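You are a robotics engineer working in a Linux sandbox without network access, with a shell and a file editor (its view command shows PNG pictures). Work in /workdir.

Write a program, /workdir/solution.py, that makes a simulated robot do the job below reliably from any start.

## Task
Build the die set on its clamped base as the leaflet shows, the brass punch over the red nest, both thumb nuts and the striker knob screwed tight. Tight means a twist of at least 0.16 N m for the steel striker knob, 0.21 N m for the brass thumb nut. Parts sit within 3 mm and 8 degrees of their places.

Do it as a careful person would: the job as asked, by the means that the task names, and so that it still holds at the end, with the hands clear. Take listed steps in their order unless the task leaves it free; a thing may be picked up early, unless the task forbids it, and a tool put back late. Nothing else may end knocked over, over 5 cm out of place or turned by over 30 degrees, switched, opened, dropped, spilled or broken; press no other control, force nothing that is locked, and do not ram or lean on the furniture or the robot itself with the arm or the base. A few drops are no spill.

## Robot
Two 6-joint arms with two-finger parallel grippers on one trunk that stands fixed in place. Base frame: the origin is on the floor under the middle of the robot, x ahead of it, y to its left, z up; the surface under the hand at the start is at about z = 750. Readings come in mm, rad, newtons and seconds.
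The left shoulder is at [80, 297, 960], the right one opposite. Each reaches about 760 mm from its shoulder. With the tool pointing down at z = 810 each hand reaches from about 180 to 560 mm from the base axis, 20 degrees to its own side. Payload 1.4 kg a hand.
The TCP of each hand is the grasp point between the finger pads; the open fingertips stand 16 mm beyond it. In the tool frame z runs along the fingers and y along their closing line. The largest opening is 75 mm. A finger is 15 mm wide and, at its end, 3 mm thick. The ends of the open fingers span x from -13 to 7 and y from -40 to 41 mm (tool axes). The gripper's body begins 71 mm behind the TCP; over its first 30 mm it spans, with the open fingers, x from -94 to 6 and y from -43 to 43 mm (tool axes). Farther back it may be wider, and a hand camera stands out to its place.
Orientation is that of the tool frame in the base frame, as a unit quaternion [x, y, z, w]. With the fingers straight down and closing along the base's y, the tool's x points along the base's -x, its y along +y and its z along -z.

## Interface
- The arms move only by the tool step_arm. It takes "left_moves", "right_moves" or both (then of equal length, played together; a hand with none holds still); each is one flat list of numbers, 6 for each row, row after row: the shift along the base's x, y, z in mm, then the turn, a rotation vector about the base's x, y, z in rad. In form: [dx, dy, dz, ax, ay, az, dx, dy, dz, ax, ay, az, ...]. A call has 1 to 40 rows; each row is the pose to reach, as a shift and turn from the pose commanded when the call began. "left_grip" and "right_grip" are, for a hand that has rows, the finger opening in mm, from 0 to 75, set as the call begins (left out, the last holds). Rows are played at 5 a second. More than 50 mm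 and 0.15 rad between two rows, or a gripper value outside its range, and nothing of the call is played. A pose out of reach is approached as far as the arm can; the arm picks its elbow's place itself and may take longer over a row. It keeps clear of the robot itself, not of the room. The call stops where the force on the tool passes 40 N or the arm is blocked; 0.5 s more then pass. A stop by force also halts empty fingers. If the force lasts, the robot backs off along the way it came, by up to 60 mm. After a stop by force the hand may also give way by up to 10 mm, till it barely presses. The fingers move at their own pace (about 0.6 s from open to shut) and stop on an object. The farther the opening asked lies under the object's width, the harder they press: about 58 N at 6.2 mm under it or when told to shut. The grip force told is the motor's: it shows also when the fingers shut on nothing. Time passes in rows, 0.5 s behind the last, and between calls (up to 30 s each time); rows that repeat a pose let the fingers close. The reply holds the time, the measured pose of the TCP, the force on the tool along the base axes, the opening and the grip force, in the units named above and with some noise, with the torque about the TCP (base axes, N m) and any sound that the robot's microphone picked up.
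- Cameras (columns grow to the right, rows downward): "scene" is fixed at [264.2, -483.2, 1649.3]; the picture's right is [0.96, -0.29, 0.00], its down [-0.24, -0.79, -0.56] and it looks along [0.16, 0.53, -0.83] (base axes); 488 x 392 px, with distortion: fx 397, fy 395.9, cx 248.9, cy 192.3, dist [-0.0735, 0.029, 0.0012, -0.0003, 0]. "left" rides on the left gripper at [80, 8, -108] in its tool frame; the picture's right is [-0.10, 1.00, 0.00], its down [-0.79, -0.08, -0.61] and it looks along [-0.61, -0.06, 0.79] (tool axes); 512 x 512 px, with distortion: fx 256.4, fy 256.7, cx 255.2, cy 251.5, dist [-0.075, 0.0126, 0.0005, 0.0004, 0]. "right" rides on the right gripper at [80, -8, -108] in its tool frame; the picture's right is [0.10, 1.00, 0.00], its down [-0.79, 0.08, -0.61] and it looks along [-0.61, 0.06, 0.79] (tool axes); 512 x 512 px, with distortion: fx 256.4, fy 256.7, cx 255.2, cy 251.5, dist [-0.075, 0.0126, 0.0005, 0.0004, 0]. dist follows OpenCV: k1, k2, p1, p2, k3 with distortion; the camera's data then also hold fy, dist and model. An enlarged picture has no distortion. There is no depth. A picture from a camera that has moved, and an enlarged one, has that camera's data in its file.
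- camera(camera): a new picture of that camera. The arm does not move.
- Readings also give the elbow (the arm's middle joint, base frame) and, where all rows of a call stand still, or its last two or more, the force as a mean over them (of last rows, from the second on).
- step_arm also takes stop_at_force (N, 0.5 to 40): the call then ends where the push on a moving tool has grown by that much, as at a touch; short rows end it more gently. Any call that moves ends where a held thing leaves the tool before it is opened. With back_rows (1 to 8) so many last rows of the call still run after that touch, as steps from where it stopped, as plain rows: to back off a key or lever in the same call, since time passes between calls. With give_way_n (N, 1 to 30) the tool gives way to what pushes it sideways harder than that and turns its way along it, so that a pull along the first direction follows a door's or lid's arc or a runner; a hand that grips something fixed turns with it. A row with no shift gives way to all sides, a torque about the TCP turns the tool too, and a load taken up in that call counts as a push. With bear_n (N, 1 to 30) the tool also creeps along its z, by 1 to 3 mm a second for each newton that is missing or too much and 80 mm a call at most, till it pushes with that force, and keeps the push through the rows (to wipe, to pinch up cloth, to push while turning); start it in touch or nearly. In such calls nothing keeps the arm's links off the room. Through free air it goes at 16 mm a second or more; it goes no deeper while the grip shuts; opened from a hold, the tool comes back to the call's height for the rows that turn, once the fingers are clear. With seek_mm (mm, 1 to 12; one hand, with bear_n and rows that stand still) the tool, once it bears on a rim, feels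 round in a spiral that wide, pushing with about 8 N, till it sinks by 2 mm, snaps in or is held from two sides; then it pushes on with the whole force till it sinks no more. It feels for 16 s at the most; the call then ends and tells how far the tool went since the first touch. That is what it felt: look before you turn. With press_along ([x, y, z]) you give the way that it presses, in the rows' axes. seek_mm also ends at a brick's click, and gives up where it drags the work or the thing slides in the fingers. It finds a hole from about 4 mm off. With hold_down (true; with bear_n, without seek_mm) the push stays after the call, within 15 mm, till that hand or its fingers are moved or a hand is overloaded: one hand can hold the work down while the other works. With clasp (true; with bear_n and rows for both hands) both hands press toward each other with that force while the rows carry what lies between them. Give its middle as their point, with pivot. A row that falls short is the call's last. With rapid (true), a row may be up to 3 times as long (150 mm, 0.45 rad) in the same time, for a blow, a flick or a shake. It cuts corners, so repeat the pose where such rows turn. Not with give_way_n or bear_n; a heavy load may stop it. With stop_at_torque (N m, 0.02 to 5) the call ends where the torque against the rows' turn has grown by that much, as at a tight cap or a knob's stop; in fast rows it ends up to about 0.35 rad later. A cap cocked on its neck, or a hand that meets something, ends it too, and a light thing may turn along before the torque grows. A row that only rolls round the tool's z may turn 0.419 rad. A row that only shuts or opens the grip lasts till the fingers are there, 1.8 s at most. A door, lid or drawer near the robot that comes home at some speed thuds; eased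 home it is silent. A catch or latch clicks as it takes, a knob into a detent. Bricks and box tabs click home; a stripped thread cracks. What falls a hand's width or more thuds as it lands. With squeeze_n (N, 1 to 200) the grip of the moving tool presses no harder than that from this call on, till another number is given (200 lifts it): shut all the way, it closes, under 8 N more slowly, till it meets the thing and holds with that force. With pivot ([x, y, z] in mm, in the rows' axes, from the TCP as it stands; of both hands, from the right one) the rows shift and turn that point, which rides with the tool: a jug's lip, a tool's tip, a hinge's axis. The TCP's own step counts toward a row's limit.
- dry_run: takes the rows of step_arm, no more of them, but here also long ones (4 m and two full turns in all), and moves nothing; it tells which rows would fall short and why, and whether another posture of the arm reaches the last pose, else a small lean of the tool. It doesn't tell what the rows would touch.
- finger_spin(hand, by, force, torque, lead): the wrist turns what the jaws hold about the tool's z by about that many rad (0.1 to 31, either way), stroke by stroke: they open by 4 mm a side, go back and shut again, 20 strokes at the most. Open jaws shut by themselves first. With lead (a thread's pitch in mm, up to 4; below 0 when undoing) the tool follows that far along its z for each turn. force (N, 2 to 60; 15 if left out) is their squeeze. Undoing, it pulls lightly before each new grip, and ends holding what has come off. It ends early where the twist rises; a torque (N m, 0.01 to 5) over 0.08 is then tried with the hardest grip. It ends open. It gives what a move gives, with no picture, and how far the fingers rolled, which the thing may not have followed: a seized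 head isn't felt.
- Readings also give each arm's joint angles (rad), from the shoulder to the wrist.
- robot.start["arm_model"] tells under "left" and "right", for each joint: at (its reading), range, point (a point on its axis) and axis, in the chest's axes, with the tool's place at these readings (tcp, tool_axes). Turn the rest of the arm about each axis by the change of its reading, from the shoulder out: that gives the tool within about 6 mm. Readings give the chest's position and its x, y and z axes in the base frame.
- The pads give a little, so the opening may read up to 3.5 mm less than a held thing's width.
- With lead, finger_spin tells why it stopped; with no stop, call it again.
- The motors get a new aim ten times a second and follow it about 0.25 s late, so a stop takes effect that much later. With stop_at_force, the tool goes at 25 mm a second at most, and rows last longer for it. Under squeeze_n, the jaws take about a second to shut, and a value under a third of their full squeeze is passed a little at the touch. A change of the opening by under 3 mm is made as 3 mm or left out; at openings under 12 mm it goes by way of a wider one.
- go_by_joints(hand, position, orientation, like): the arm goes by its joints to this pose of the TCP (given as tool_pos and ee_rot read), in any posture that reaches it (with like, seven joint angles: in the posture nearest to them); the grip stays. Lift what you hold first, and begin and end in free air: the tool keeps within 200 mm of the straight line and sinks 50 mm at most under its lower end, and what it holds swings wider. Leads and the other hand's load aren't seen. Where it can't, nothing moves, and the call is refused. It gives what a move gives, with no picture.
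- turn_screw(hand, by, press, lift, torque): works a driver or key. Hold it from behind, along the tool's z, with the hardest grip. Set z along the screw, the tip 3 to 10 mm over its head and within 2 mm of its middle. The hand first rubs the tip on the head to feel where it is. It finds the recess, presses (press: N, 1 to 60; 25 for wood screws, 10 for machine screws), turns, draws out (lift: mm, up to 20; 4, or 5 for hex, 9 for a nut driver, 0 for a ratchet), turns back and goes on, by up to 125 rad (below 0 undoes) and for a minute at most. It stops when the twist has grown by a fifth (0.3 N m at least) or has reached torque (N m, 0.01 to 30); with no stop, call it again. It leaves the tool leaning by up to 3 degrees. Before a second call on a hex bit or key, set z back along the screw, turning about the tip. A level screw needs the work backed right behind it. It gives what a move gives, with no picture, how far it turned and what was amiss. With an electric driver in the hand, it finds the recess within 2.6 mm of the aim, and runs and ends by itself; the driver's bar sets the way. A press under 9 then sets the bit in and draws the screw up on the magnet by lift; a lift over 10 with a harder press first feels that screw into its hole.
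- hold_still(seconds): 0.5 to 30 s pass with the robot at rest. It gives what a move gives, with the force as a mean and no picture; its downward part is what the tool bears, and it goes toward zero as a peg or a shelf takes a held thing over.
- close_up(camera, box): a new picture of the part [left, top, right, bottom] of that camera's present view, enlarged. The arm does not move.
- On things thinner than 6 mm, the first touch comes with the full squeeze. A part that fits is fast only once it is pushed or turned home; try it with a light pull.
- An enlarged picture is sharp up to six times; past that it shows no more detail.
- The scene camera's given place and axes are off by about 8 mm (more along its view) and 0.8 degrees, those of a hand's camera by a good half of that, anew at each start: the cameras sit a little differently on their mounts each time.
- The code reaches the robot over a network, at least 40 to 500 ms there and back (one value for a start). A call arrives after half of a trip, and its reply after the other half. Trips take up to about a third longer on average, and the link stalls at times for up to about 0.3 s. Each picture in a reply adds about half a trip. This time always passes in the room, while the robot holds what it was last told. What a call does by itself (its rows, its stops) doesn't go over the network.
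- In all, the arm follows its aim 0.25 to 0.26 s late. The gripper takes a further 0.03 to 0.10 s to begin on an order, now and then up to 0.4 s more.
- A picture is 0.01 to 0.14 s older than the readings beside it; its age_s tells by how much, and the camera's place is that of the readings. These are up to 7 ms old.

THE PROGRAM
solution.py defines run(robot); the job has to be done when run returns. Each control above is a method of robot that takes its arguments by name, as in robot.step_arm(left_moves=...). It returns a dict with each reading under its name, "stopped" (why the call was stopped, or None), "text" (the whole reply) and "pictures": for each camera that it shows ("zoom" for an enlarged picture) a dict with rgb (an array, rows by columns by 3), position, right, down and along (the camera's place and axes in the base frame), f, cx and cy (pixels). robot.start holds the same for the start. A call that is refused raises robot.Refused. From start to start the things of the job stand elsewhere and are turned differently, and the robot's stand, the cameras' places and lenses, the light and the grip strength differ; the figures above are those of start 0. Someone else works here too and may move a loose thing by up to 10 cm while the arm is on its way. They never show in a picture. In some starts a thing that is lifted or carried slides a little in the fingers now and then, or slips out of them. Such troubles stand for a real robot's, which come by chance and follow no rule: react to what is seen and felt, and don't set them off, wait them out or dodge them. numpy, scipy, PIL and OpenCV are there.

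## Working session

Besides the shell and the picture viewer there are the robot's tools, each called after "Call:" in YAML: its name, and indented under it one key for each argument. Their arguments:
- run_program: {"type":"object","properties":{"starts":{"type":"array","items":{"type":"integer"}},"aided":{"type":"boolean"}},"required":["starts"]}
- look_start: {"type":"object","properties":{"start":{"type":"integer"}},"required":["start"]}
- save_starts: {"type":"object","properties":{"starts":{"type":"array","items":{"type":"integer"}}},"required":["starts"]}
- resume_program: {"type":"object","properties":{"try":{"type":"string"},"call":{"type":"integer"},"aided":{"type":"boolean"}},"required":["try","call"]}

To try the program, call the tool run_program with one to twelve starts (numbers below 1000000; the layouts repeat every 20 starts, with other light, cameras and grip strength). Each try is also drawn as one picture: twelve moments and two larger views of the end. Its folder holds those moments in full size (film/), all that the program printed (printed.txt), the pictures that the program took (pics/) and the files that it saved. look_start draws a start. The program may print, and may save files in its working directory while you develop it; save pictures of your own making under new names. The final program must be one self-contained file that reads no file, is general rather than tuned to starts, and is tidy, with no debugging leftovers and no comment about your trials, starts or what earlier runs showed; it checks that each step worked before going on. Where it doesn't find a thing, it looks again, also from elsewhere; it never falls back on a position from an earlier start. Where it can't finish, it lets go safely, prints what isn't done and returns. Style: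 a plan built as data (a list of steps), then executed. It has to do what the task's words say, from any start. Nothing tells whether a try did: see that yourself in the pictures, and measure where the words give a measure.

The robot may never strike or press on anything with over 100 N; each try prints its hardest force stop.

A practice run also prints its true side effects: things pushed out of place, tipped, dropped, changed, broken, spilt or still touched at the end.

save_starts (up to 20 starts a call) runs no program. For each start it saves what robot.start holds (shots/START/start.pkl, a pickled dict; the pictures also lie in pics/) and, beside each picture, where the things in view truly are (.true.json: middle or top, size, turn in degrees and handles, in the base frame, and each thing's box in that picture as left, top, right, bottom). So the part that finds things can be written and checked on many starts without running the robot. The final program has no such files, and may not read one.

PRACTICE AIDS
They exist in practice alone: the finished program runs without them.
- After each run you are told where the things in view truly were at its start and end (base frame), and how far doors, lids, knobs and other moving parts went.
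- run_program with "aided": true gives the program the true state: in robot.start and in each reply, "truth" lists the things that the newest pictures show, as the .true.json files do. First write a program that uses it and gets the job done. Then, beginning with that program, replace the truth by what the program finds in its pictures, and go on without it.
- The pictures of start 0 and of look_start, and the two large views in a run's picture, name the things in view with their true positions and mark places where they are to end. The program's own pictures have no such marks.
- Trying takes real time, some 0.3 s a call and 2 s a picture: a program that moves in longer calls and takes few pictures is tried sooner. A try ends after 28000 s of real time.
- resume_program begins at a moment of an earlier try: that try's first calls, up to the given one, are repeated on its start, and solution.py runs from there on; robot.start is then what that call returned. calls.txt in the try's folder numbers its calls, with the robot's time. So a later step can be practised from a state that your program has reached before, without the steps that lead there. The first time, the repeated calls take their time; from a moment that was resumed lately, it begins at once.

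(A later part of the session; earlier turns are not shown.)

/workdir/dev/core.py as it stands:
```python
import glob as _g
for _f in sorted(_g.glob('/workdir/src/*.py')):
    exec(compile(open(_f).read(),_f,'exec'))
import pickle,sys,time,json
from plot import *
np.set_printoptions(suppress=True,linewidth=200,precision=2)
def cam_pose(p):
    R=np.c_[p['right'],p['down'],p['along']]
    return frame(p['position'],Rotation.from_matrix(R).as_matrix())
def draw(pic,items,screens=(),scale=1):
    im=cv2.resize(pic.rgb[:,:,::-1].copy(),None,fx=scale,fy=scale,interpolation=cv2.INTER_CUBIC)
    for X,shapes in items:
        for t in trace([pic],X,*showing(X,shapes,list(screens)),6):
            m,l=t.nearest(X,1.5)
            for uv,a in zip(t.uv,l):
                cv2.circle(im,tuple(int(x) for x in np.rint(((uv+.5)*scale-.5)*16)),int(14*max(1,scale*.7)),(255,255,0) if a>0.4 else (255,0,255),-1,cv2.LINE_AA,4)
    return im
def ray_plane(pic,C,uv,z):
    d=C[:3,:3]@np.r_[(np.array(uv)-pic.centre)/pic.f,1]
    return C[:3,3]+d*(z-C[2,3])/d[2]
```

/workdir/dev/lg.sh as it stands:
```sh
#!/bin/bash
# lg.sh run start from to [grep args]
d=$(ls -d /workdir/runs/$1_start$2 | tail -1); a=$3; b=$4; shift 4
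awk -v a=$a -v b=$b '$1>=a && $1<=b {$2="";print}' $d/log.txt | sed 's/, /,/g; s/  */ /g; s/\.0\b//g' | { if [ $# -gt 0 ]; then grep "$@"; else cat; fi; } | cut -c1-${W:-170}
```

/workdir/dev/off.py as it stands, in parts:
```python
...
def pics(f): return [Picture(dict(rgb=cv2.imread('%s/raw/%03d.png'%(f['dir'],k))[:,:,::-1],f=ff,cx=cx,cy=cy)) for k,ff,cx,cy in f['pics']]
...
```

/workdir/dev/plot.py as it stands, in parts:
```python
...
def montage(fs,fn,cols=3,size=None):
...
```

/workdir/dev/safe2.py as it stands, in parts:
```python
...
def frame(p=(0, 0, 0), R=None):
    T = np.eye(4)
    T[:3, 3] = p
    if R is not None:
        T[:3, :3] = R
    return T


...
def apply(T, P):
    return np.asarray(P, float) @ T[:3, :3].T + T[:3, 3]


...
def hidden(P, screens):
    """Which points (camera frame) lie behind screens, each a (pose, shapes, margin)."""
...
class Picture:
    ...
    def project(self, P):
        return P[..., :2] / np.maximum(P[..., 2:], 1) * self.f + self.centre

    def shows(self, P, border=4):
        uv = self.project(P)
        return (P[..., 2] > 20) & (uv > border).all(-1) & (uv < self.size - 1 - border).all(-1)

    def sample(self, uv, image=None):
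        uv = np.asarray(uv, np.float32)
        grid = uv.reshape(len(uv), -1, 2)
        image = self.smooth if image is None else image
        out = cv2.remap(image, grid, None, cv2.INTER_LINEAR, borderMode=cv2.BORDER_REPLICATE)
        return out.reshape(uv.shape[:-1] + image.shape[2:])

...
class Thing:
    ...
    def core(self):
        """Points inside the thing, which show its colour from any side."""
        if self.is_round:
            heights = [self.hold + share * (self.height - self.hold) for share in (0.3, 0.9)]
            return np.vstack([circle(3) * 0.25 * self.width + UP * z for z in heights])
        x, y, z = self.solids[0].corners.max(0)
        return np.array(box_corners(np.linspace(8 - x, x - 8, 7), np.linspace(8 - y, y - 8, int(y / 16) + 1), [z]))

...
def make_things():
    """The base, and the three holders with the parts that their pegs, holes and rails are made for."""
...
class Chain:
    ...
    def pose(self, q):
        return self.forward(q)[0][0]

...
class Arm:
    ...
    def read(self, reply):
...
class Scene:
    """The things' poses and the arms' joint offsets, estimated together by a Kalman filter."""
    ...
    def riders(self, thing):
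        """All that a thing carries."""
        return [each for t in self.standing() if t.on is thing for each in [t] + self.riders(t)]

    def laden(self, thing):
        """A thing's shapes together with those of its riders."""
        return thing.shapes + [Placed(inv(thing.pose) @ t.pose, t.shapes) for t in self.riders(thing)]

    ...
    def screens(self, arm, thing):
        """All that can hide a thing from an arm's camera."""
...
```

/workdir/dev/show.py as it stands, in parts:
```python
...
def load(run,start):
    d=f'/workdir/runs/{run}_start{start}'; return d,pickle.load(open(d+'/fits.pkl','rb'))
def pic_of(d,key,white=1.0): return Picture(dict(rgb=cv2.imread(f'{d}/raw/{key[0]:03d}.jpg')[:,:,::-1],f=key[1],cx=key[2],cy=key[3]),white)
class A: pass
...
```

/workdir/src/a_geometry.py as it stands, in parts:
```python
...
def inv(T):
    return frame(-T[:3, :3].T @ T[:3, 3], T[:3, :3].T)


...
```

```bash
cd /workdir/dev; cat > t51.py <<'E'
from show import *
def scene_of(F):
    arm=A(); arm.side=F['side']; arm.q=F['q']; arm.mount=F['mount']; arm.width=F['width']; arm.grip=F['grip']; arm.camera=lambda: F['camera']
    S=Scene([arm],make_things())
    for t in S.things.values(): t.on=None
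    for n,(p,on) in F['poses'].items(): S[n].pose=p; S[n].on=S.things.get(on)
    arm.held=S.things.get(F['held']); return S,arm
for s in sys.argv[1:]:
    d,FS=load('034',s); R=pickle.load(open(d+'/rep.pkl','rb')); cnt={}
    for i,F in enumerate(FS):
        if F.get('by')!='sight' or F['share']<0.45 or 'plate' not in F['name'] or F['held'] not in ('knob','brass punch','black punch'): continue
        cnt[F['held']]=cnt.get(F['held'],0)+1
        if cnt[F['held']]>(2 if F['held']=='knob' else 1): continue
        S,arm=scene_of(F); th=S[F['name']]; base=S['base']; pics=[pic_of(d,p) for p in F['pics']]
        tr={}
        for c in (F['call']-2,F['call']-1):
            for t in R[c][2].get('truth',[]): tr[t['name']]=np.array(t['centre'],float)
        hk=[k for k in tr if F['held'].split()[-1] in k and (F['held']=='knob' or tr[k][2]>850) and 'plate' not in k and 'block' not in k]
        if not hk: continue
        true=tr[hk[0]][:2]-np.array([484,10 if int(s)%20!=15 else -90])
        def err(X):
            rel=apply(th.pose@inv(X)@inv(F['mount'])@F['grip'],arm.held.middle)-th.pose[:3,3]
            return (rel[:2]-true).round(1)
        rel=inv(th.pose)@base.pose
        o=[err(F['X'])]; ns=[]
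        for k in (1,2.5):
            b=fit(pics,F['X0']@rel,S.laden(base),F['doubt0']*k,S.screens(arm,base)); o.append(err(b.pose@inv(rel))); ns.append('%d/%.2f'%(b.count,b.share))
        print(s,i,F['side'][0],F['held'][:5],'tilt',int(np.degrees(np.arccos(-(F['camera']@inv(F['mount']))[2,2]))),'plate',o[0],'stack',o[1],'wide',o[2],*ns,flush=True)
E
(timeout 560 python3 t51.py 219 221 212 213 215 216 > ../tmp/a.txt &  timeout 560 python3 t51.py 239 214 217 218 224 235 > ../tmp/b.txt; wait); cat ../tmp/a.txt ../tmp/b.txt | cut -c1-120
```

```text
219 100 r brass tilt 50 plate [-0.   0.8] stack [-0.3  0.8] wide [-0.3  0.9] 486/0.53 487/0.53
219 110 l black tilt 20 plate [0.7 0.3] stack [0.6 0.1] wide [0.6 0.1] 360/0.60 360/0.60
219 170 l knob tilt 53 plate [-4.4 -1.4] stack [-1.9  0.7] wide [-1.2  0.7] 504/0.50 524/0.52
219 172 l knob tilt 54 plate [-5.8 -1.6] stack [-2.8  0.2] wide [-1.4  0.5] 373/0.36 494/0.48
221 101 r brass tilt 34 plate [0.  0.8] stack [0.5 0.5] wide [0.6 0.5] 513/0.51 513/0.51
221 113 l black tilt 25 plate [-0.  -0.4] stack [-0.1 -0.7] wide [-0.2 -0.5] 237/0.61 238/0.61
221 198 l knob tilt 44 plate [-4.1 -2. ] stack [-1.3  0.7] wide [-2.4  0.7] 483/0.46 487/0.46
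221 200 l knob tilt 45 plate [-4.9 -2.5] stack [-2.6  0.2] wide [-2.5  0.4] 493/0.46 498/0.47
212 103 r brass tilt 30 plate [ 0.4 -0.1] stack [0.5 0.1] wide [0.5 0.1] 594/0.59 595/0.59
212 113 l black tilt 35 plate [ 0.3 -0.2] stack [ 0.2 -0.6] wide [ 0.1 -0.6] 247/0.67 248/0.67
212 169 r knob tilt 39 plate [-1.2 -0.8] stack [-1.7 -0.9] wide [-1.2 -0.5] 507/0.51 519/0.53
212 171 r knob tilt 39 plate [-0.9 -0.4] stack [-0.9 -0.4] wide [-1.  -0.4] 550/0.54 550/0.54
213 107 r brass tilt 39 plate [-0.5 -0.7] stack [-0.7 -0.5] wide [-0.7 -0.5] 577/0.59 575/0.59
213 117 l black tilt 29 plate [ 0.3 -0.7] stack [ 0.1 -0.9] wide [ 0.1 -0.8] 307/0.72 308/0.72
213 184 l knob tilt 39 plate [-0.5 -0.7] stack [-0.5 -0.3] wide [-0.5 -0.4] 531/0.53 529/0.53
213 186 l knob tilt 39 plate [-0.2 -0.4] stack [-0.5  0.5] wide [-0.5  0.4] 526/0.51 525/0.51
215 101 r brass tilt 35 plate [0.2 0.7] stack [0.5 0.1] wide [0.5 0.1] 548/0.56 549/0.56
215 111 r black tilt 40 plate [-0.2  0. ] stack [-0.1  0.2] wide [-0.2  0.2] 515/0.59 515/0.59
215 173 r knob tilt 38 plate [-1.9  0.3] stack [-0.2 -0.2] wide [-0.2 -0.2] 582/0.56 580/0.56
215 175 r knob tilt 38 plate [-1.8  0.6] stack [-1.   0.1] wide [-1. -0.] 602/0.56 604/0.57
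216 103 r brass tilt 35 plate [0.5 0.4] stack [ 0.7 -0.1] wide [ 0.7 -0.1] 529/0.54 529/0.54
216 113 l black tilt 39 plate [-0.9  0.8] stack [-0.3  0.4] wide [-0.2  0.6] 231/0.52 234/0.52
216 169 l knob tilt 44 plate [-0.6  1.6] stack [-1.6  2. ] wide [-1.7  2. ] 469/0.53 470/0.53
216 171 l knob tilt 44 plate [-0.6  1. ] stack [-1.8  1.4] wide [-2.   1.5] 453/0.51 454/0.51
239 105 r brass tilt 49 plate [-1.  1.] stack [-1.2  1. ] wide [-1.2  1. ] 511/0.54 510/0.54
239 115 l black tilt 20 plate [0.3 0.3] stack [0.2 0.1] wide [0.2 0.1] 353/0.59 356/0.60
239 173 l knob tilt 53 plate [-3.4 -1.2] stack [-0.2  0.7] wide [-0.2  0.8] 511/0.47 510/0.47
239 175 l knob tilt 53 plate [-4.2 -1.1] stack [-0.9  0.3] wide [-0.8  0.3] 503/0.47 506/0.47
214 103 l brass tilt 29 plate [-0.2 -0. ] stack [-0.3  0.2] wide [-0.3  0.2] 301/0.74 300/0.74
214 113 r black tilt 49 plate [ 0.9 -0.1] stack [ 0.5 -0.1] wide [ 0.6 -0.2] 498/0.57 499/0.57
214 175 l knob tilt 39 plate [-0.7  0.7] stack [-1.4  1. ] wide [-1.5  1. ] 501/0.62 501/0.62
214 177 l knob tilt 39 plate [-0.6  0.1] stack [-1.3  0.5] wide [-1.4  0.5] 500/0.61 499/0.61
217 103 r brass tilt 40 plate [1.2 1.2] stack [1. 1.] wide [1. 1.] 506/0.53 506/0.52
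217 113 l black tilt 35 plate [-0.6  0.2] stack [-0.9  0.3] wide [-0.9  0.4] 229/0.64 229/0.64
217 189 l knob tilt 43 plate [-1.   1.2] stack [-0.5  0. ] wide [-0.5  0. ] 464/0.54 463/0.54
217 191 l knob tilt 43 plate [-0.8  1.5] stack [-0.5  0.3] wide [-0.7  0.3] 458/0.53 453/0.52
218 105 r brass tilt 49 plate [0.2 0.5] stack [-0.2  0.5] wide [-0.1  0.5] 541/0.57 543/0.57
218 117 l black tilt 30 plate [ 0.9 -2.7] stack [ 0.7 -1.4] wide [ 0.7 -1.4] 266/0.64 268/0.64
218 187 l knob tilt 39 plate [-1.6  0.2] stack [-1.6 -0.1] wide [-1.6 -0.1] 573/0.54 572/0.53
218 189 l knob tilt 39 plate [-1.   0.5] stack [-1.2  0.5] wide [-1.3  0.5] 582/0.53 583/0.53
224 107 l brass tilt 40 plate [-0.2 -0.7] stack [ 0.4 -0. ] wide [ 0.4 -0. ] 258/0.59 259/0.59
224 117 l black tilt 30 plate [-0.9 -2. ] stack [-0.1 -0.8] wide [-0.1 -0.7] 255/0.59 257/0.58
224 179 l knob tilt 28 plate [-0.6  0.4] stack [-0.5  0.4] wide [-0.5  0.4] 607/0.59 609/0.59
224 181 l knob tilt 29 plate [-1.   0.8] stack [-0.6  0.6] wide [-0.5  0.6] 574/0.56 574/0.56
235 103 r brass tilt 34 plate [ 0.5 -0.1] stack [ 0.5 -0.2] wide [ 0.5 -0.2] 631/0.64 631/0.64
235 113 r black tilt 39 plate [0.1 0. ] stack [ 0.3 -0.1] wide [ 0.2 -0.1] 534/0.60 533/0.60
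235 169 r knob tilt 38 plate [-3.   1.1] stack [-0.7 -0.2] wide [-0.8 -0.3] 609/0.56 610/0.56
235 171 r knob tilt 39 plate [-4.9  1.8] stack [-1.3  0. ] wide [-1.  -0.5] 554/0.51 574/0.52
```

```bash
cd /workdir/dev; cat > t52.py <<'E'
from show import *
src=open('t51.py').read().split('for s in sys')[0]; exec(src)
ims=[]
for s,i in (('221',200),('239',175)):
    d,FS=load('034',s); F=FS[i]; S,arm=scene_of(F); th=S[F['name']]; base=S['base']; pics=[pic_of(d,p) for p in F['pics']]
    rel=inv(th.pose)@base.pose
    b=fit(pics,F['X0']@rel,S.laden(base),F['doubt0']*2.5,S.screens(arm,base))
    ims.append(draw(pics[0],[(b.pose,S.laden(base))],S.screens(arm,base),scale=1.6))
montage([i[::-1,::-1].copy() for i in ims],'/workdir/tmp/m.png',2,800)
E
python3 t52.py; sed -n 140,301p ../src/a_geometry.py
```

```text
        self.middle = self.corners.min(0) + self.half
        self.radius = norm(self.corners - self.middle, axis=1).max()

    def distance(self, P):
        return (P @ self.planes[:, :3].T + self.planes[:, 3]).max(1)

    def skin(self, step):
        """Points all over the surface, about `step` apart."""
        spans = [np.linspace(a, b, int((b - a) / step) + 2) for a, b in zip(self.corners.min(0), self.corners.max(0))]
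        grid = np.stack(np.meshgrid(*spans), -1).reshape(-1, 3)
        heights = grid @ self.planes[:, :3].T + self.planes[:, 3]
        height = heights.max(1)
        return (grid - height[:, None] * self.planes[heights.argmax(1), :3])[np.abs(height) < step / 2]

    def hides(self, eye, P, margin):
        """Which points lie behind the body, grown by `margin`, as seen from `eye`."""
        start = self.planes[:, :3] @ eye + self.planes[:, 3] - margin
        rate = (P - eye) @ self.planes[:, :3].T
        t = -start / np.where(np.abs(rate) < 1e-9, 1e-9, rate)
        enter = np.where(rate < 0, t, 0).max(1)
        leave = np.where(rate < 0, 1, t).min(1)
        return np.maximum(enter, 0) < np.minimum(leave, 1)


def box_corners(xs, ys, zs):
    return list(itertools.product(xs, ys, zs))


def circle(n):
    a = (np.arange(n) + 0.5) * 2 * np.pi / n
    return np.c_[np.cos(a), np.sin(a), np.zeros(n)]


class Shape:
    """Something with edges to find in a picture, and solids that hide others or stand in the way."""
    solids = ()

    def edges(self, eye):
        """Points on the edges, the edges' directions there, and which of them show from `eye`."""
        return np.zeros((0, 3)), np.zeros((0, 3)), np.zeros(0, bool)


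class Obstacle(Shape):
    def __init__(self, corners):
        self.solids = [Solid(corners)]


class Ring(Shape):
    """A level circle, the rim of a hole or of a painted dot, on a face that looks up (1) or down (-1)."""

    def __init__(self, x, y, z, r, facing=1):
        out = circle(int(np.clip(2.5 * r, 16, 32)))
        self.points, self.along, self.z, self.facing = out * r + (x, y, z), np.cross(UP, out), z, facing

    def edges(self, eye):
        return self.points, self.along, np.full(len(self.points), self.facing * (eye[2] - self.z) > 0)


class Block(Shape):
    """A box; its lowest edges, which lie in shadow when it stands on something, count only if `foot`."""

    def __init__(self, xs, ys, zs, step=5.0, foot=True):
        self.solids = [Solid(box_corners(xs, ys, zs))]
        span, eye3, rows = np.array([xs, ys, zs], float), np.eye(3), []
        for a, i, j in itertools.product(range(3), (0, 1), (0, 1)):
            b, c = (a + 1) % 3, (a + 2) % 3
            if not foot and ((b == 2 and i == 0) or (c == 2 and j == 0)):
                continue
            n = max(2, round((span[a, 1] - span[a, 0]) / step))
            for s in (np.arange(n) + 1) / (n + 1):
                p = eye3[a] * (span[a, 0] + s * np.ptp(span[a])) + eye3[b] * span[b, i] + eye3[c] * span[c, j]
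                rows.append([p, eye3[a], eye3[b] * (2 * i - 1), eye3[c] * (2 * j - 1)])
        self.points, self.along, self.face_a, self.face_b = np.array(rows).transpose(1, 0, 2)

    def edges(self, eye):
        view = eye - self.points
        view /= norm(view, axis=1)[:, None]
        a, b = (view * self.face_a).sum(1), (view * self.face_b).sum(1)
        grazing = (np.minimum(a, b) > 0) & (np.minimum(a, b) < 0.12)
        return self.points, self.along, (np.maximum(a, b) > 0.05) & ~grazing


class Lathe(Shape):
    """An upright turned part. `profile` is (radius, z) from the bottom up; its outline counts as
    edges, and so do the circles at the profile points listed in `creases`."""

    def __init__(self, profile, creases=(), x=0.0, y=0.0, step=2.0):
        self.profile, self.creases, self.step = np.array(profile, float), creases, step
        self.origin = np.array([x, y, 0.0])
        d = np.diff(self.profile, axis=0)
        self.normals = np.vstack([(0, -1), np.c_[d[:, 1], -d[:, 0]] / norm(d, axis=1)[:, None], (0, 1)])
        runs = np.split(self.profile, 1 + np.flatnonzero(np.abs(d[:, 1]) < 1e-6))
        self.solids = [Solid(np.vstack([circle(16) * r + UP * z for r, z in run]) + self.origin) for run in runs]

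    def edges(self, eye):
        eye = eye - self.origin
        points, along, shows = [], [], []
        for i, (r, z) in enumerate(self.profile):
            out = circle(int(np.clip(2 * np.pi * r / self.step, 16, 40)))
            P = out * r + UP * z
            below, above = (((eye - P) * (out * n[0] + UP * n[1])).sum(1) > 0 for n in self.normals[i:i + 2])
            points.append(P)
            along.append(np.cross(UP, out))
            shows.append((below != above) | (below & above & (i in self.creases)))
        for (r0, z0), (r1, z1), (nr, nz) in zip(self.profile, self.profile[1:], self.normals[1:]):
            n = int((z1 - z0) / self.step + 0.25)
            if n == 0:
                continue
            cosine = (r0 - nz * (eye[2] - z0) / nr) / max(np.hypot(*eye[:2]), 1e-6)
            for side in (-1, 1):
                a = np.arctan2(eye[1], eye[0]) + side * np.arccos(np.clip(cosine, -1, 1))
                out = np.array([np.cos(a), np.sin(a), 0])
                A, B = out * r0 + UP * z0, out * r1 + UP * z1
                points.append(A + np.outer((np.arange(n) + 0.5) / n, B - A))
                along.append(np.tile(unit(B - A), (n, 1)))
                shows.append(np.full(n, abs(cosine) < 1))
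        return np.vstack(points) + self.origin, np.vstack(along), np.concatenate(shows)


class Lines(Shape):
    """Straight edges that always show."""

    def __init__(self, segments, step=2.0):
        points, along = [], []
        for A, B in np.array(segments, float):
            n = max(2, round(norm(B - A) / step))
            points.append(A + np.outer((np.arange(n) + 0.5) / n, B - A))
            along.append(np.tile(unit(B - A), (n, 1)))
        self.points, self.along = np.vstack(points), np.vstack(along)

    def edges(self, eye):
        return self.points, self.along, np.ones(len(self.points), bool)


class Placed(Shape):
    """Shapes that sit at a pose on something else."""

    def __init__(self, pose, shapes):
        self.pose, self.shapes = pose, shapes

    def edges(self, eye):
        points, along, shows = edges_of(self.shapes, apply(inv(self.pose), eye))
        return apply(self.pose, points), along @ self.pose[:3, :3].T, shows


def edges_of(shapes, eye):
    return [np.concatenate(x) for x in zip(*(s.edges(eye) for s in shapes))]


def hidden(P, screens):
    """Which points (camera frame) lie behind screens, each a (pose, shapes, margin)."""
    out = np.zeros(len(P), bool)
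    for X, shapes, margin in screens:
        out |= hidden(P, [(X @ s.pose, s.shapes, margin) for s in shapes if isinstance(s, Placed)])
        back = inv(X)
        eye, Q = back[:3, 3], apply(back, P)
        rays = (Q - eye) / norm(Q - eye, axis=1)[:, None]
        for solid in (s for shape in shapes for s in shape.solids):
            near = ~out & (norm(np.cross(rays, solid.middle - eye), axis=1) < solid.radius + 3)
            if near.any():
                out[near] = solid.hides(eye, Q[near], margin)
    return out
```

View /workdir/tmp/m.png

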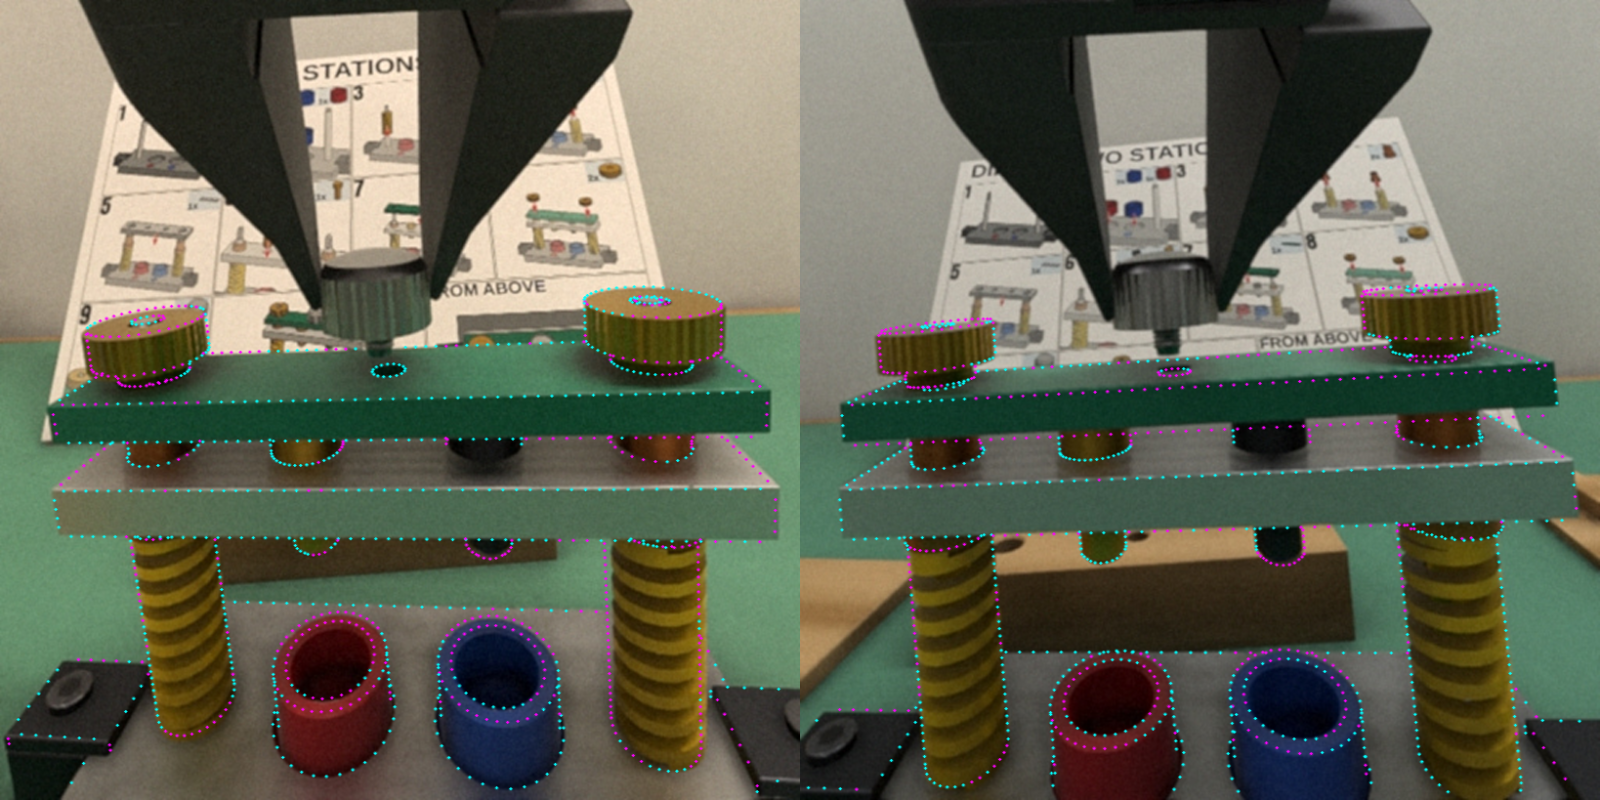

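```bash
cd /workdir/dev; cat > t53.py <<'E'
from show import *
exec(open('t51.py').read().split('for s in sys')[0])
Z={'nest':10,'spring':18,'bush':78,'silver':86,'punch':70,'green':108,'nut':118}
for s in sys.argv[1:]:
    d,FS=load('034',s); R=pickle.load(open(d+'/rep.pkl','rb')); cnt={}
    for i,F in enumerate(FS):
        if F.get('by')!='sight' or F['share']<0.45 or 'plate' not in F['name'] or F['held'] not in ('knob','brass punch','black punch'): continue
        cnt[F['held']]=cnt.get(F['held'],0)+1
        if cnt[F['held']]>(2 if F['held']=='knob' else 1): continue
        S,arm=scene_of(F); th=S[F['name']]; base=S['base']; pics=[pic_of(d,p) for p in F['pics']]
        tr={}
        for c in (F['call']-2,F['call']-1):
            for t in R[c][2].get('truth',[]): tr[t['name']]=np.array(t['centre'],float)
        hk=[k for k in tr if F['held'].split()[-1] in k and (F['held']=='knob' or tr[k][2]>850) and 'plate' not in k and 'block' not in k]
        if not hk: continue
        true=tr[hk[0]][:2]-np.array([484,10 if int(s)%20!=15 else -90])
        rel=inv(th.pose)@base.pose; dev=[]
        for t in S.riders(base):
            p=(inv(base.pose)@t.pose)[:3,3]; x=min((-64,-23,0,23,64),key=lambda x:abs(x-p[0])); z=[v for k,v in Z.items() if k in t.name][0]
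            dev.append((t.name,(p-(x,0,z)).round(1).tolist())); t.pose=base.pose@frame((x,0,z))
        def err(X):
            return (apply(base.pose@inv(X)@inv(F['mount'])@F['grip'],arm.held.middle)[:2]-base.pose[:2,3]-true).round(1)
        o=[]; ns=[]
        for k in (1,2.5):
            b=fit(pics,F['X0']@rel,S.laden(base),F['doubt0']*k,S.screens(arm,base)); o.append(err(b.pose)); ns.append('%d/%.2f'%(b.count,b.share))
        print(s,i,F['held'][:5],*o,*ns,flush=True)
E
(timeout 560 python3 t53.py 219 221 212 213 215 216 > ../tmp/a.txt &  timeout 560 python3 t53.py 239 214 217 218 224 235 > ../tmp/b.txt; wait); cat ../tmp/a.txt ../tmp/b.txt | cut -c1-120
```

```text
219 100 brass [0.2 0.6] [0.2 0.6] 566/0.61 566/0.61
219 110 black [ 0.9 -0.2] [0.8 0. ] 356/0.60 360/0.60
219 170 knob [-0.5  0.8] [-0.5  0.8] 612/0.60 613/0.60
219 172 knob [-1.1  0.5] [-0.7  0.4] 582/0.55 611/0.59
221 101 brass [0.4 0.9] [0.4 0.9] 631/0.62 633/0.62
221 113 black [-0.  -0.4] [-0.  -0.4] 244/0.63 244/0.63
221 198 knob [-0.2  1.2] [-0.2  1.2] 688/0.63 687/0.63
221 200 knob [-0.4  1.1] [-0.2  1.1] 700/0.64 698/0.64
212 103 brass [1.  0.5] [1.  0.5] 593/0.58 593/0.58
212 113 black [ 0.6 -0.2] [ 0.6 -0.2] 279/0.73 279/0.73
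212 169 knob [-0.7 -0.1] [-0.7 -0.1] 602/0.59 602/0.59
212 171 knob [-0.1  0.4] [-0.1  0.4] 630/0.60 631/0.60
213 107 brass [-0.3 -0.6] [-0.3 -0.6] 646/0.66 646/0.66
213 117 black [ 0.5 -1. ] [ 0.5 -0.9] 277/0.64 278/0.64
213 184 knob [ 0.5 -0.8] [ 0.5 -0.8] 689/0.66 690/0.66
213 186 knob [ 0.8 -0. ] [ 0.9 -0.1] 716/0.66 717/0.66
215 101 brass [0.8 0.6] [0.8 0.6] 603/0.61 603/0.61
215 111 black [0.3 0.7] [0.3 0.7] 523/0.59 523/0.59
215 173 knob [0.1 0.5] [0.1 0.5] 681/0.64 682/0.64
215 175 knob [-0.5  0.8] [-0.5  0.8] 686/0.63 686/0.63
216 103 brass [0.9 0.3] [1.  0.4] 631/0.64 631/0.63
216 113 black [0.2 0.8] [0.1 0.3] 217/0.48 227/0.51
216 169 knob [0.  1.7] [0.  1.7] 554/0.62 554/0.62
216 171 knob [-0.5  1.3] [-0.5  1.4] 540/0.61 540/0.61
239 105 brass [-0.8  0.8] [-0.9  0.7] 567/0.60 568/0.60
239 115 black [0.5 0.1] [0.4 0.1] 366/0.62 367/0.62
239 173 knob [-0.3  0.8] [-0.3  0.9] 647/0.59 645/0.59
239 175 knob [-0.5  0.1] [-0.5  0.2] 655/0.59 654/0.59
214 103 brass [-0.2  0.6] [-0.2  0.5] 315/0.77 316/0.78
214 113 black [ 0.8 -0. ] [ 0.8 -0. ] 540/0.62 542/0.62
214 175 knob [0.3 0.9] [0.3 0.9] 533/0.64 534/0.64
214 177 knob [0.6 0.1] [0.7 0.2] 513/0.61 513/0.61
217 103 brass [1.3 0.9] [1.2 0.9] 568/0.58 568/0.58
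217 113 black [-0.7  0.4] [-0.7  0.5] 256/0.72 256/0.71
217 189 knob [1.  0.2] [1.  0.2] 540/0.63 539/0.63
217 191 knob [0.8 1.4] [1.  0.4] 498/0.57 536/0.62
218 105 brass [-0.1  0.7] [-0.1  0.7] 666/0.70 666/0.70
218 117 black [ 0.9 -1.2] [ 0.9 -1.2] 281/0.67 282/0.67
218 187 knob [-0.4  0. ] [-0.4  0. ] 633/0.59 634/0.59
218 189 knob [-0.3  0.5] [-0.3  0.5] 674/0.61 672/0.61
224 107 brass [ 0.8 -0.1] [ 0.8 -0.1] 282/0.64 282/0.64
224 117 black [-0.  -0.8] [ 0.  -0.8] 257/0.56 256/0.56
224 179 knob [0.4 0.4] [0.4 0.4] 689/0.65 690/0.65
224 181 knob [0.4 0.6] [0.5 0.6] 666/0.64 665/0.64
235 103 brass [1.1 0.2] [1.1 0.2] 646/0.65 645/0.65
235 113 black [0.8 0.1] [0.8 0.1] 570/0.64 569/0.64
235 169 knob [0.3 0.4] [0.3 0.4] 689/0.64 689/0.64
235 171 knob [-0.1  0.4] [-0.   0.4] 683/0.63 682/0.63
```

```bash
cd /workdir/dev; cat > t54.py <<'E'
from show import *
import glob,collections
exec(open('t51.py').read().split('for s in sys')[0])
W=collections.defaultdict(list)
for d in sorted(glob.glob('/workdir/runs/0[23]*/fits.pkl')):
    d=d[:-9]
    try: FS=pickle.load(open(d+'/fits.pkl','rb'))
    except Exception: continue
    if '214' in d[-3:]: continue
    for i,F in enumerate(FS):
        if F.get('by')!='sight' or F['share']<0.45 or 'white' not in F: continue
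        S,arm=scene_of(F); th=S[F['name']]
        try: pic=pic_of(d,F['pics'][0],F['white'])
        except Exception: continue
        def w(P):
            ok=pic.shows(P).all() and not hidden(P,S.screens(arm,t)).any()
            return np.median(pic.sample(pic.project(P),pic.chroma).sum(1)) if ok else np.nan
        if th.name[-4:]=='nest' or th.name[-5:]=='punch':
            t=th; W[th.name+(' on holder' if th.on and th.on.colour=='wood' else ' else')].append(w(apply(F['X'],th.core())))
        elif th.colour=='wood':
            for a,b in TWINS:
                if S[a].on is th and S[b].on is th and S[a].pose is not None and S[b].pose is not None:
                    v=[]
                    for t in (S[a],S[b]): v.append(w(apply(F['X']@inv(th.pose)@t.pose,t.core())))
                    W[a+' lead '+('first' if F['call']<35 else 'later')].append(v[0]-v[1])
        elif th.name=='base' and F['call']<35:
            t=th; W['dots'].append(abs(w(apply(F['X'],th.dots[0]))-w(apply(F['X'],th.dots[1]))))
for k,v in sorted(W.items()):
    v=np.array(v); g=v[np.isfinite(v)]; print(k,len(v),'nan',len(v)-len(g),np.percentile(g,[0,2,10,50,90,98,100]).round(2) if len(g) else '')
E
timeout 570 python3 t54.py
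```

```text
black punch else 63 nan 1 [-0.32 -0.28 -0.13 -0.08 -0.03 -0.01  0.  ]
black punch on holder 68 nan 0 [-0.14 -0.1  -0.09 -0.05  0.02  0.04  0.09]
blue nest else 58 nan 0 [-1.63 -1.53 -1.37 -1.19 -1.06 -0.85 -0.83]
blue nest on holder 83 nan 0 [-1.66 -1.58 -1.51 -1.33 -1.1  -1.01 -1.  ]
brass punch else 73 nan 4 [0.56 0.6  0.81 1.05 1.22 1.31 1.38]
brass punch lead first 47 nan 26 [1.11 1.12 1.17 1.24 1.26 1.28 1.28]
brass punch lead later 42 nan 9 [0.85 0.89 0.94 1.14 1.24 1.26 1.29]
brass punch on holder 80 nan 0 [0.79 0.83 0.91 1.06 1.18 1.21 1.22]
dots 279 nan 0 [0.96 1.05 1.14 1.54 1.9  1.94 2.04]
red nest else 61 nan 5 [-1.47 -0.16 -0.01  0.86  0.96  1.    1.37]
red nest lead first 54 nan 6 [0.81 0.82 0.87 1.   1.47 2.23 2.45]
red nest lead later 36 nan 27 [2.2  2.2  2.21 2.31 2.41 2.49 2.51]
red nest on holder 90 nan 0 [0.87 0.9  0.97 1.13 1.37 1.49 1.64]
```

```bash
cd /workdir/dev; cat mock.py; cat mockall.sh; cat ed.py; W=150 ./lg.sh 034 214 395 446 -E "grip|picked|approach|PRINT|TRUTH|set down|aim"; W=150 ./lg.sh 034 224 370 450 -vE "fit#|look"
```

```text
"""smoke test: ideal arms, blind fits"""
import sys,os,importlib,json,glob
os.makedirs('/workdir/tmp/mock',exist_ok=True); os.chdir('/workdir/tmp/mock'); sys.path.insert(0,'/workdir/dev')
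import core
from core import *
core.fit=lambda pictures,X,shapes,doubt,screens=(): Fit(X,doubt@np.eye(6)*.5,.7,99)
class Mock:
    class Refused(Exception): pass
    def __init__(s,n):
        s.start=pickle.load(open(f'/workdir/shots/{n}/start.pkl','rb')); tr={}
        for f in glob.glob(f'/workdir/shots/{n}/pics/*.true.json'):
            for t in json.load(open(f))['things']: tr[t['name'],tuple(t['centre'])]=t
        s.start['truth']=list(tr.values()); s.r={k:v for k,v in s.start.items() if k!='pictures'}; s.r['text']=''
        s.a={h:Arm(s,h) for h in ('left','right')}; s.T={h:a.tool() for h,a in s.a.items()}; s.pics=0; s.calls=0
    def step_arm(s,**k):
        s.calls+=1
        for h in s.a:
            if h+'_moves' not in k: continue
            rows=np.array(k[h+'_moves']).reshape(-1,6); assert len(rows)<=40 and np.isfinite(rows).all(); T0=prev=s.T[h]
            for r in rows:
                T=frame(T0[:3,3]+r[:3],turn(r[3:])@T0[:3,:3]); d,a=gap(T,prev); m=3 if k.get('rapid') else 1; assert d<=50*m and a<=8.59*m,(d,a); prev=T
                J=dbg.JOB[0]
                if J and J.scene.standing():
                    A=J.arms[h=='right']; near=[t for t in J.scene.standing() if t.width and norm(apply(t.pose,UP*(t.hold+t.height)/2)-T[:3,3])<45]
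                    c=clearance([T],s.r[h+"_width"],J.scene.points(near),1)[0] if T[2,3]<930 else 9
                    if A.held is not None and len(rows)>8:
                        P=np.vstack([apply(t.pose,t.skin) for t in J.scene.standing()]); P=apply(inv(T@A.grip),P)
                        c2=min(x.distance(P).min() for x in A.held.solids)
                        if c2<3 and norm(rows[-1,:2])>6: dbg.log('HELD NEAR',float(c2),T[:3,3])
                    if c<2: dbg.log('NEAR',float(c),T[:3,3])
            s.T[h]=T; q=s.a[h].chain.inverse(T)[0]; s.r['t']+=len(rows)*.2+.7
            s.r.update({h+'_tool_pos':T[:3,3].tolist(),h+'_ee_rot':Rotation.from_matrix(T[:3,:3]).as_quat().tolist(),h+'_joint angles':np.insert(q,2,0).tolist()})
            if h+'_grip' in k: s.r[h+'_width']=k[h+'_grip'] if k[h+'_grip']>0 else W[0]
        s.r["stopped"]="torque" if "stop_at_torque" in k else None
        return dict(s.r)
    def hold_still(s,seconds): s.r['t']+=seconds; return dict(s.r)
    def close_up(s,camera,box):
        assert min(box)>=0 and max(box)<=512; z=512/(box[2]-box[0]); s.pics+=1
        return dict(text='',pictures={'zoom':dict(rgb=np.zeros((512,512,3),np.uint8),f=256*z,cx=(256-box[0])*z,cy=(256-box[1])*z)})
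import dbg
dbg.PICS[0]=False; core.GIVE=core.GIVE*0; core.BAND=core.BAND*.01
W=[0]; CUR=[None]
_catch=core.Way.catch; core.Way.catch=lambda w: (_catch(w),True)[1]
_sw=core.swing_round; core.swing_round=lambda arm,axis,pose,a,b,*r,**k: _sw(arm,axis,pose,a,a-12 if k.get('stop_at_torque',0)>.25 else b,*r,**k)
_m=core.stands_right; core.stands_right=lambda *a: _m(*a) is not None
def matches(picture,camera,patches,middle,reach,floor):
    thing=sys._getframe(1).f_locals['thing']; tr={t['name']:t for t in CUR[0].start['truth']}; n=CUR[0].n
    T=lambda k: flat(*tr[k]['centre'][:2],750,tr[k]['yaw'])
    if thing.name=='base': P=flat(483,-89 if n==15 else 11,750,-90)
    else:
        k,part={'peg board':('red nest','red nest'),'punch block':('brass punch','brass punch'),'plate rest':('silver punch plate','silver plate')}[thing.name]
        P=T(k)@inv(frame(dbg.JOB[0].scene[part].seat[:3,3]*(1,1,0)))
    if norm(P[:2,3]-middle)<150: yield 1,P
core.colour_matches=matches
core.warmth=lambda arm,picture,points: points[0,1] if points[0,0]<470 else -points[0,1]
core.read_colours=lambda job,*a: setattr(job,'red_side',-1)
for name in ('pick','tighten'):
    def hook(f):
        def g(job,a,b,*r): W[0]=(b if f.__name__!='tighten' else job.scene[a]).width; return f(job,a,b,*r)
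        return g
    old=getattr(core,name); new=hook(old); setattr(core,name,new)
    core.PLAN=[s._replace(skill=new) if s.skill is old else s for s in core.PLAN]
def summary(n):
    near={}; tilts=[]
    for l in open(f'log{n}.txt'):
        w=l.split()
        if len(w)<3: continue
        if w[2]=='STEP': st=int(w[3])
        if 'NEAR' in w: k=(st,w[2][0]); near[k]=min(near.get(k,9),float(w[w.index('NEAR')+1]))
        if w[2]=='approach': tilts.append(w[6])
    return ' '.join(tilts),{k:v for k,v in near.items() if v<0.5}
if __name__=='__main__':
    for n in sys.argv[1:]:
        dbg.LOGF=open(f'log{n}.txt','w'); dbg.REP.clear(); dbg.FITS.clear()
        r=CUR[0]=Mock(int(n)); r.n=int(n); t=time.time(); dbg.run(r); print(n,int(r.r['t']),r.calls,[l[18:100] for l in open(f'log{n}.txt') if 'PRINT' in l][:3],summary(n))
cd /workdir/dev; export OMP_NUM_THREADS=1 OPENBLAS_NUM_THREADS=1; (python3 mock.py 0 1 2 3 4 5 6 7 8 9 > ../tmp/m1.txt 2>&1 & python3 mock.py 10 11 12 13 14 15 16 17 18 19 > ../tmp/m2.txt 2>&1; wait); cat ../tmp/m1.txt ../tmp/m2.txt | sed "s/The die set is built.../OK/" | cut -c1-220
def sub(fn,a,b):
    fn='/workdir/'+fn; s=open(fn).read(); assert s.count(a)==1,(fn,a,s.count(a)); open(fn,'w').write(s.replace(a,b))
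def block(fn,start,end,new):
    """replace from the line that begins with start up to the one that begins with end"""
    fn='/workdir/'+fn; s=open(fn).read(); i=s.index(start); j=s.index(end,i+1) if end else len(s); open(fn,'w').write(s[:i]+new+s[j:])
395 picked 33.8 off [-1.5,-0,-0.5] [0.2,-0,0.2]
395 PRINT green plate on the posts: the right arm has no safe way
395 PRINT green plate on the posts: the right arm has no safe way
404 TRUTH green backing plate [340,-130,755] -46 0
405 set down [338.4,-123.1,796.2]
409 grip green plate left head -45 tilt 30 bank 0 in part 29
419 picked 33.6 off [-0.5,-0.1,-0.3] [-0.2,0.1,0]
424 approach head -89 tilt 30 bank 0
429 aim 26 0 aside [0,-0] trim [-0,0.3,-1.5] miss [-0.3,-0.3,27]
436 aim 8 0 aside [0,0] trim [0.2,0.3,-1.5] miss [0.2,0.2,10.5]
443 TRUTH green backing plate [485,11,863] -90 0
446 grip first nut left head -21 tilt 19 bank 0 in part 19
371 measured black punch [0.1,0.1,-1.2] True lean 0.63 [([485,-12,839],-160,0)]
371 STEP 11 green plate on the posts cpu 30
371 grip green plate right head 80 tilt 24 bank 0 in part 24
383 picked 33.6 off [-0.1,-0.1,0.1] [0.1,0.1,0.1]
387 approach head 90 tilt 25 bank 0
393 aim 26 0 aside [-0,-0] trim [0.7,-0.5,-1.7] miss [-0.4,-0.1,27.8]
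394 down 24.5 True miss [0.7,-0.3,23.7] F [0.9,1.2,1]
395 down 22 True miss [-0.4,-0.3,20.6] F [10.1,5.3,0]
396 down 18 True miss [0.3,-0.5,16.3] F [10.8,7.4,-0.6]
400 aim 8 0 aside [-0,-0] trim [0.6,-0.8,-0.7] miss [0.3,-0.5,9.4]
401 down 6.5 True miss [-0.1,-0.4,5.2] F [-7.2,-4.8,-3]
402 down 4 True miss [-0.4,0.3,3.8] F [-1.8,-1.2,-1.7]
403 down 0 True miss [-0.8,-1.1,0.3] F [8.8,5.1,0.2]
404 down 2.5 False miss [-0.3,-0.1,6] F [-7.5,-3.1,-2.7]
404 PRINT green plate on the posts: the green plate sticks above its place
408 approach head 90 tilt 25 bank 0
412 aim 26 0 aside [-0,-0] trim [0.7,-0.2,0.1] miss [-0.4,0.2,28]
413 down 24.5 True miss [0.3,-0.7,24.3] F [10.3,6.9,-0.3]
414 down 22 True miss [0.1,0.2,23.7] F [1.5,1.5,1.1]
415 down 18 True miss [-0.5,1.2,16.3] F [-5.4,-3.8,-3]
419 aim 8 0 aside [-0,-0] trim [0.9,-0.5,0.5] miss [0.4,-0.4,8.9]
420 down 6.5 True miss [-0.1,-0.1,8.5] F [7.1,5.1,0.4]
421 down 4 True miss [0.3,-0.1,5.5] F [-3,-1.2,-0.4]
422 down 0 True miss [0.4,-0.7,0.1] F [2.7,2.2,0.5]
423 down 2.5 True miss [0.2,-0.6,4.4] F [-2.2,-1.2,-3.9]
424 down -1 True miss [-0.2,-1.1,-0.8] F [-7.4,-4.3,-2.5]
425 down -3 False miss [0.5,-0.4,-1] F [7,4.3,5.1]
426 TRUTH green backing plate [484,9,863] -90 0
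429 measured green plate [0.2,-0,0.2] True lean 0.29 [([484,9,863],-90,0)]
429 STEP 12 first thumb nut on its post cpu 34
429 grip first nut left head -19 tilt 19 bank 0 in part 19
441 picked 29 off [-1.3,0.4,-0.3] [0.2,-0.1,-0.1]
445 approach head -49 tilt 19 bank 0
450 aim 16 0 aside [0,0] trim [0.8,0.6,0.4] miss [0.1,0.1,18]
```

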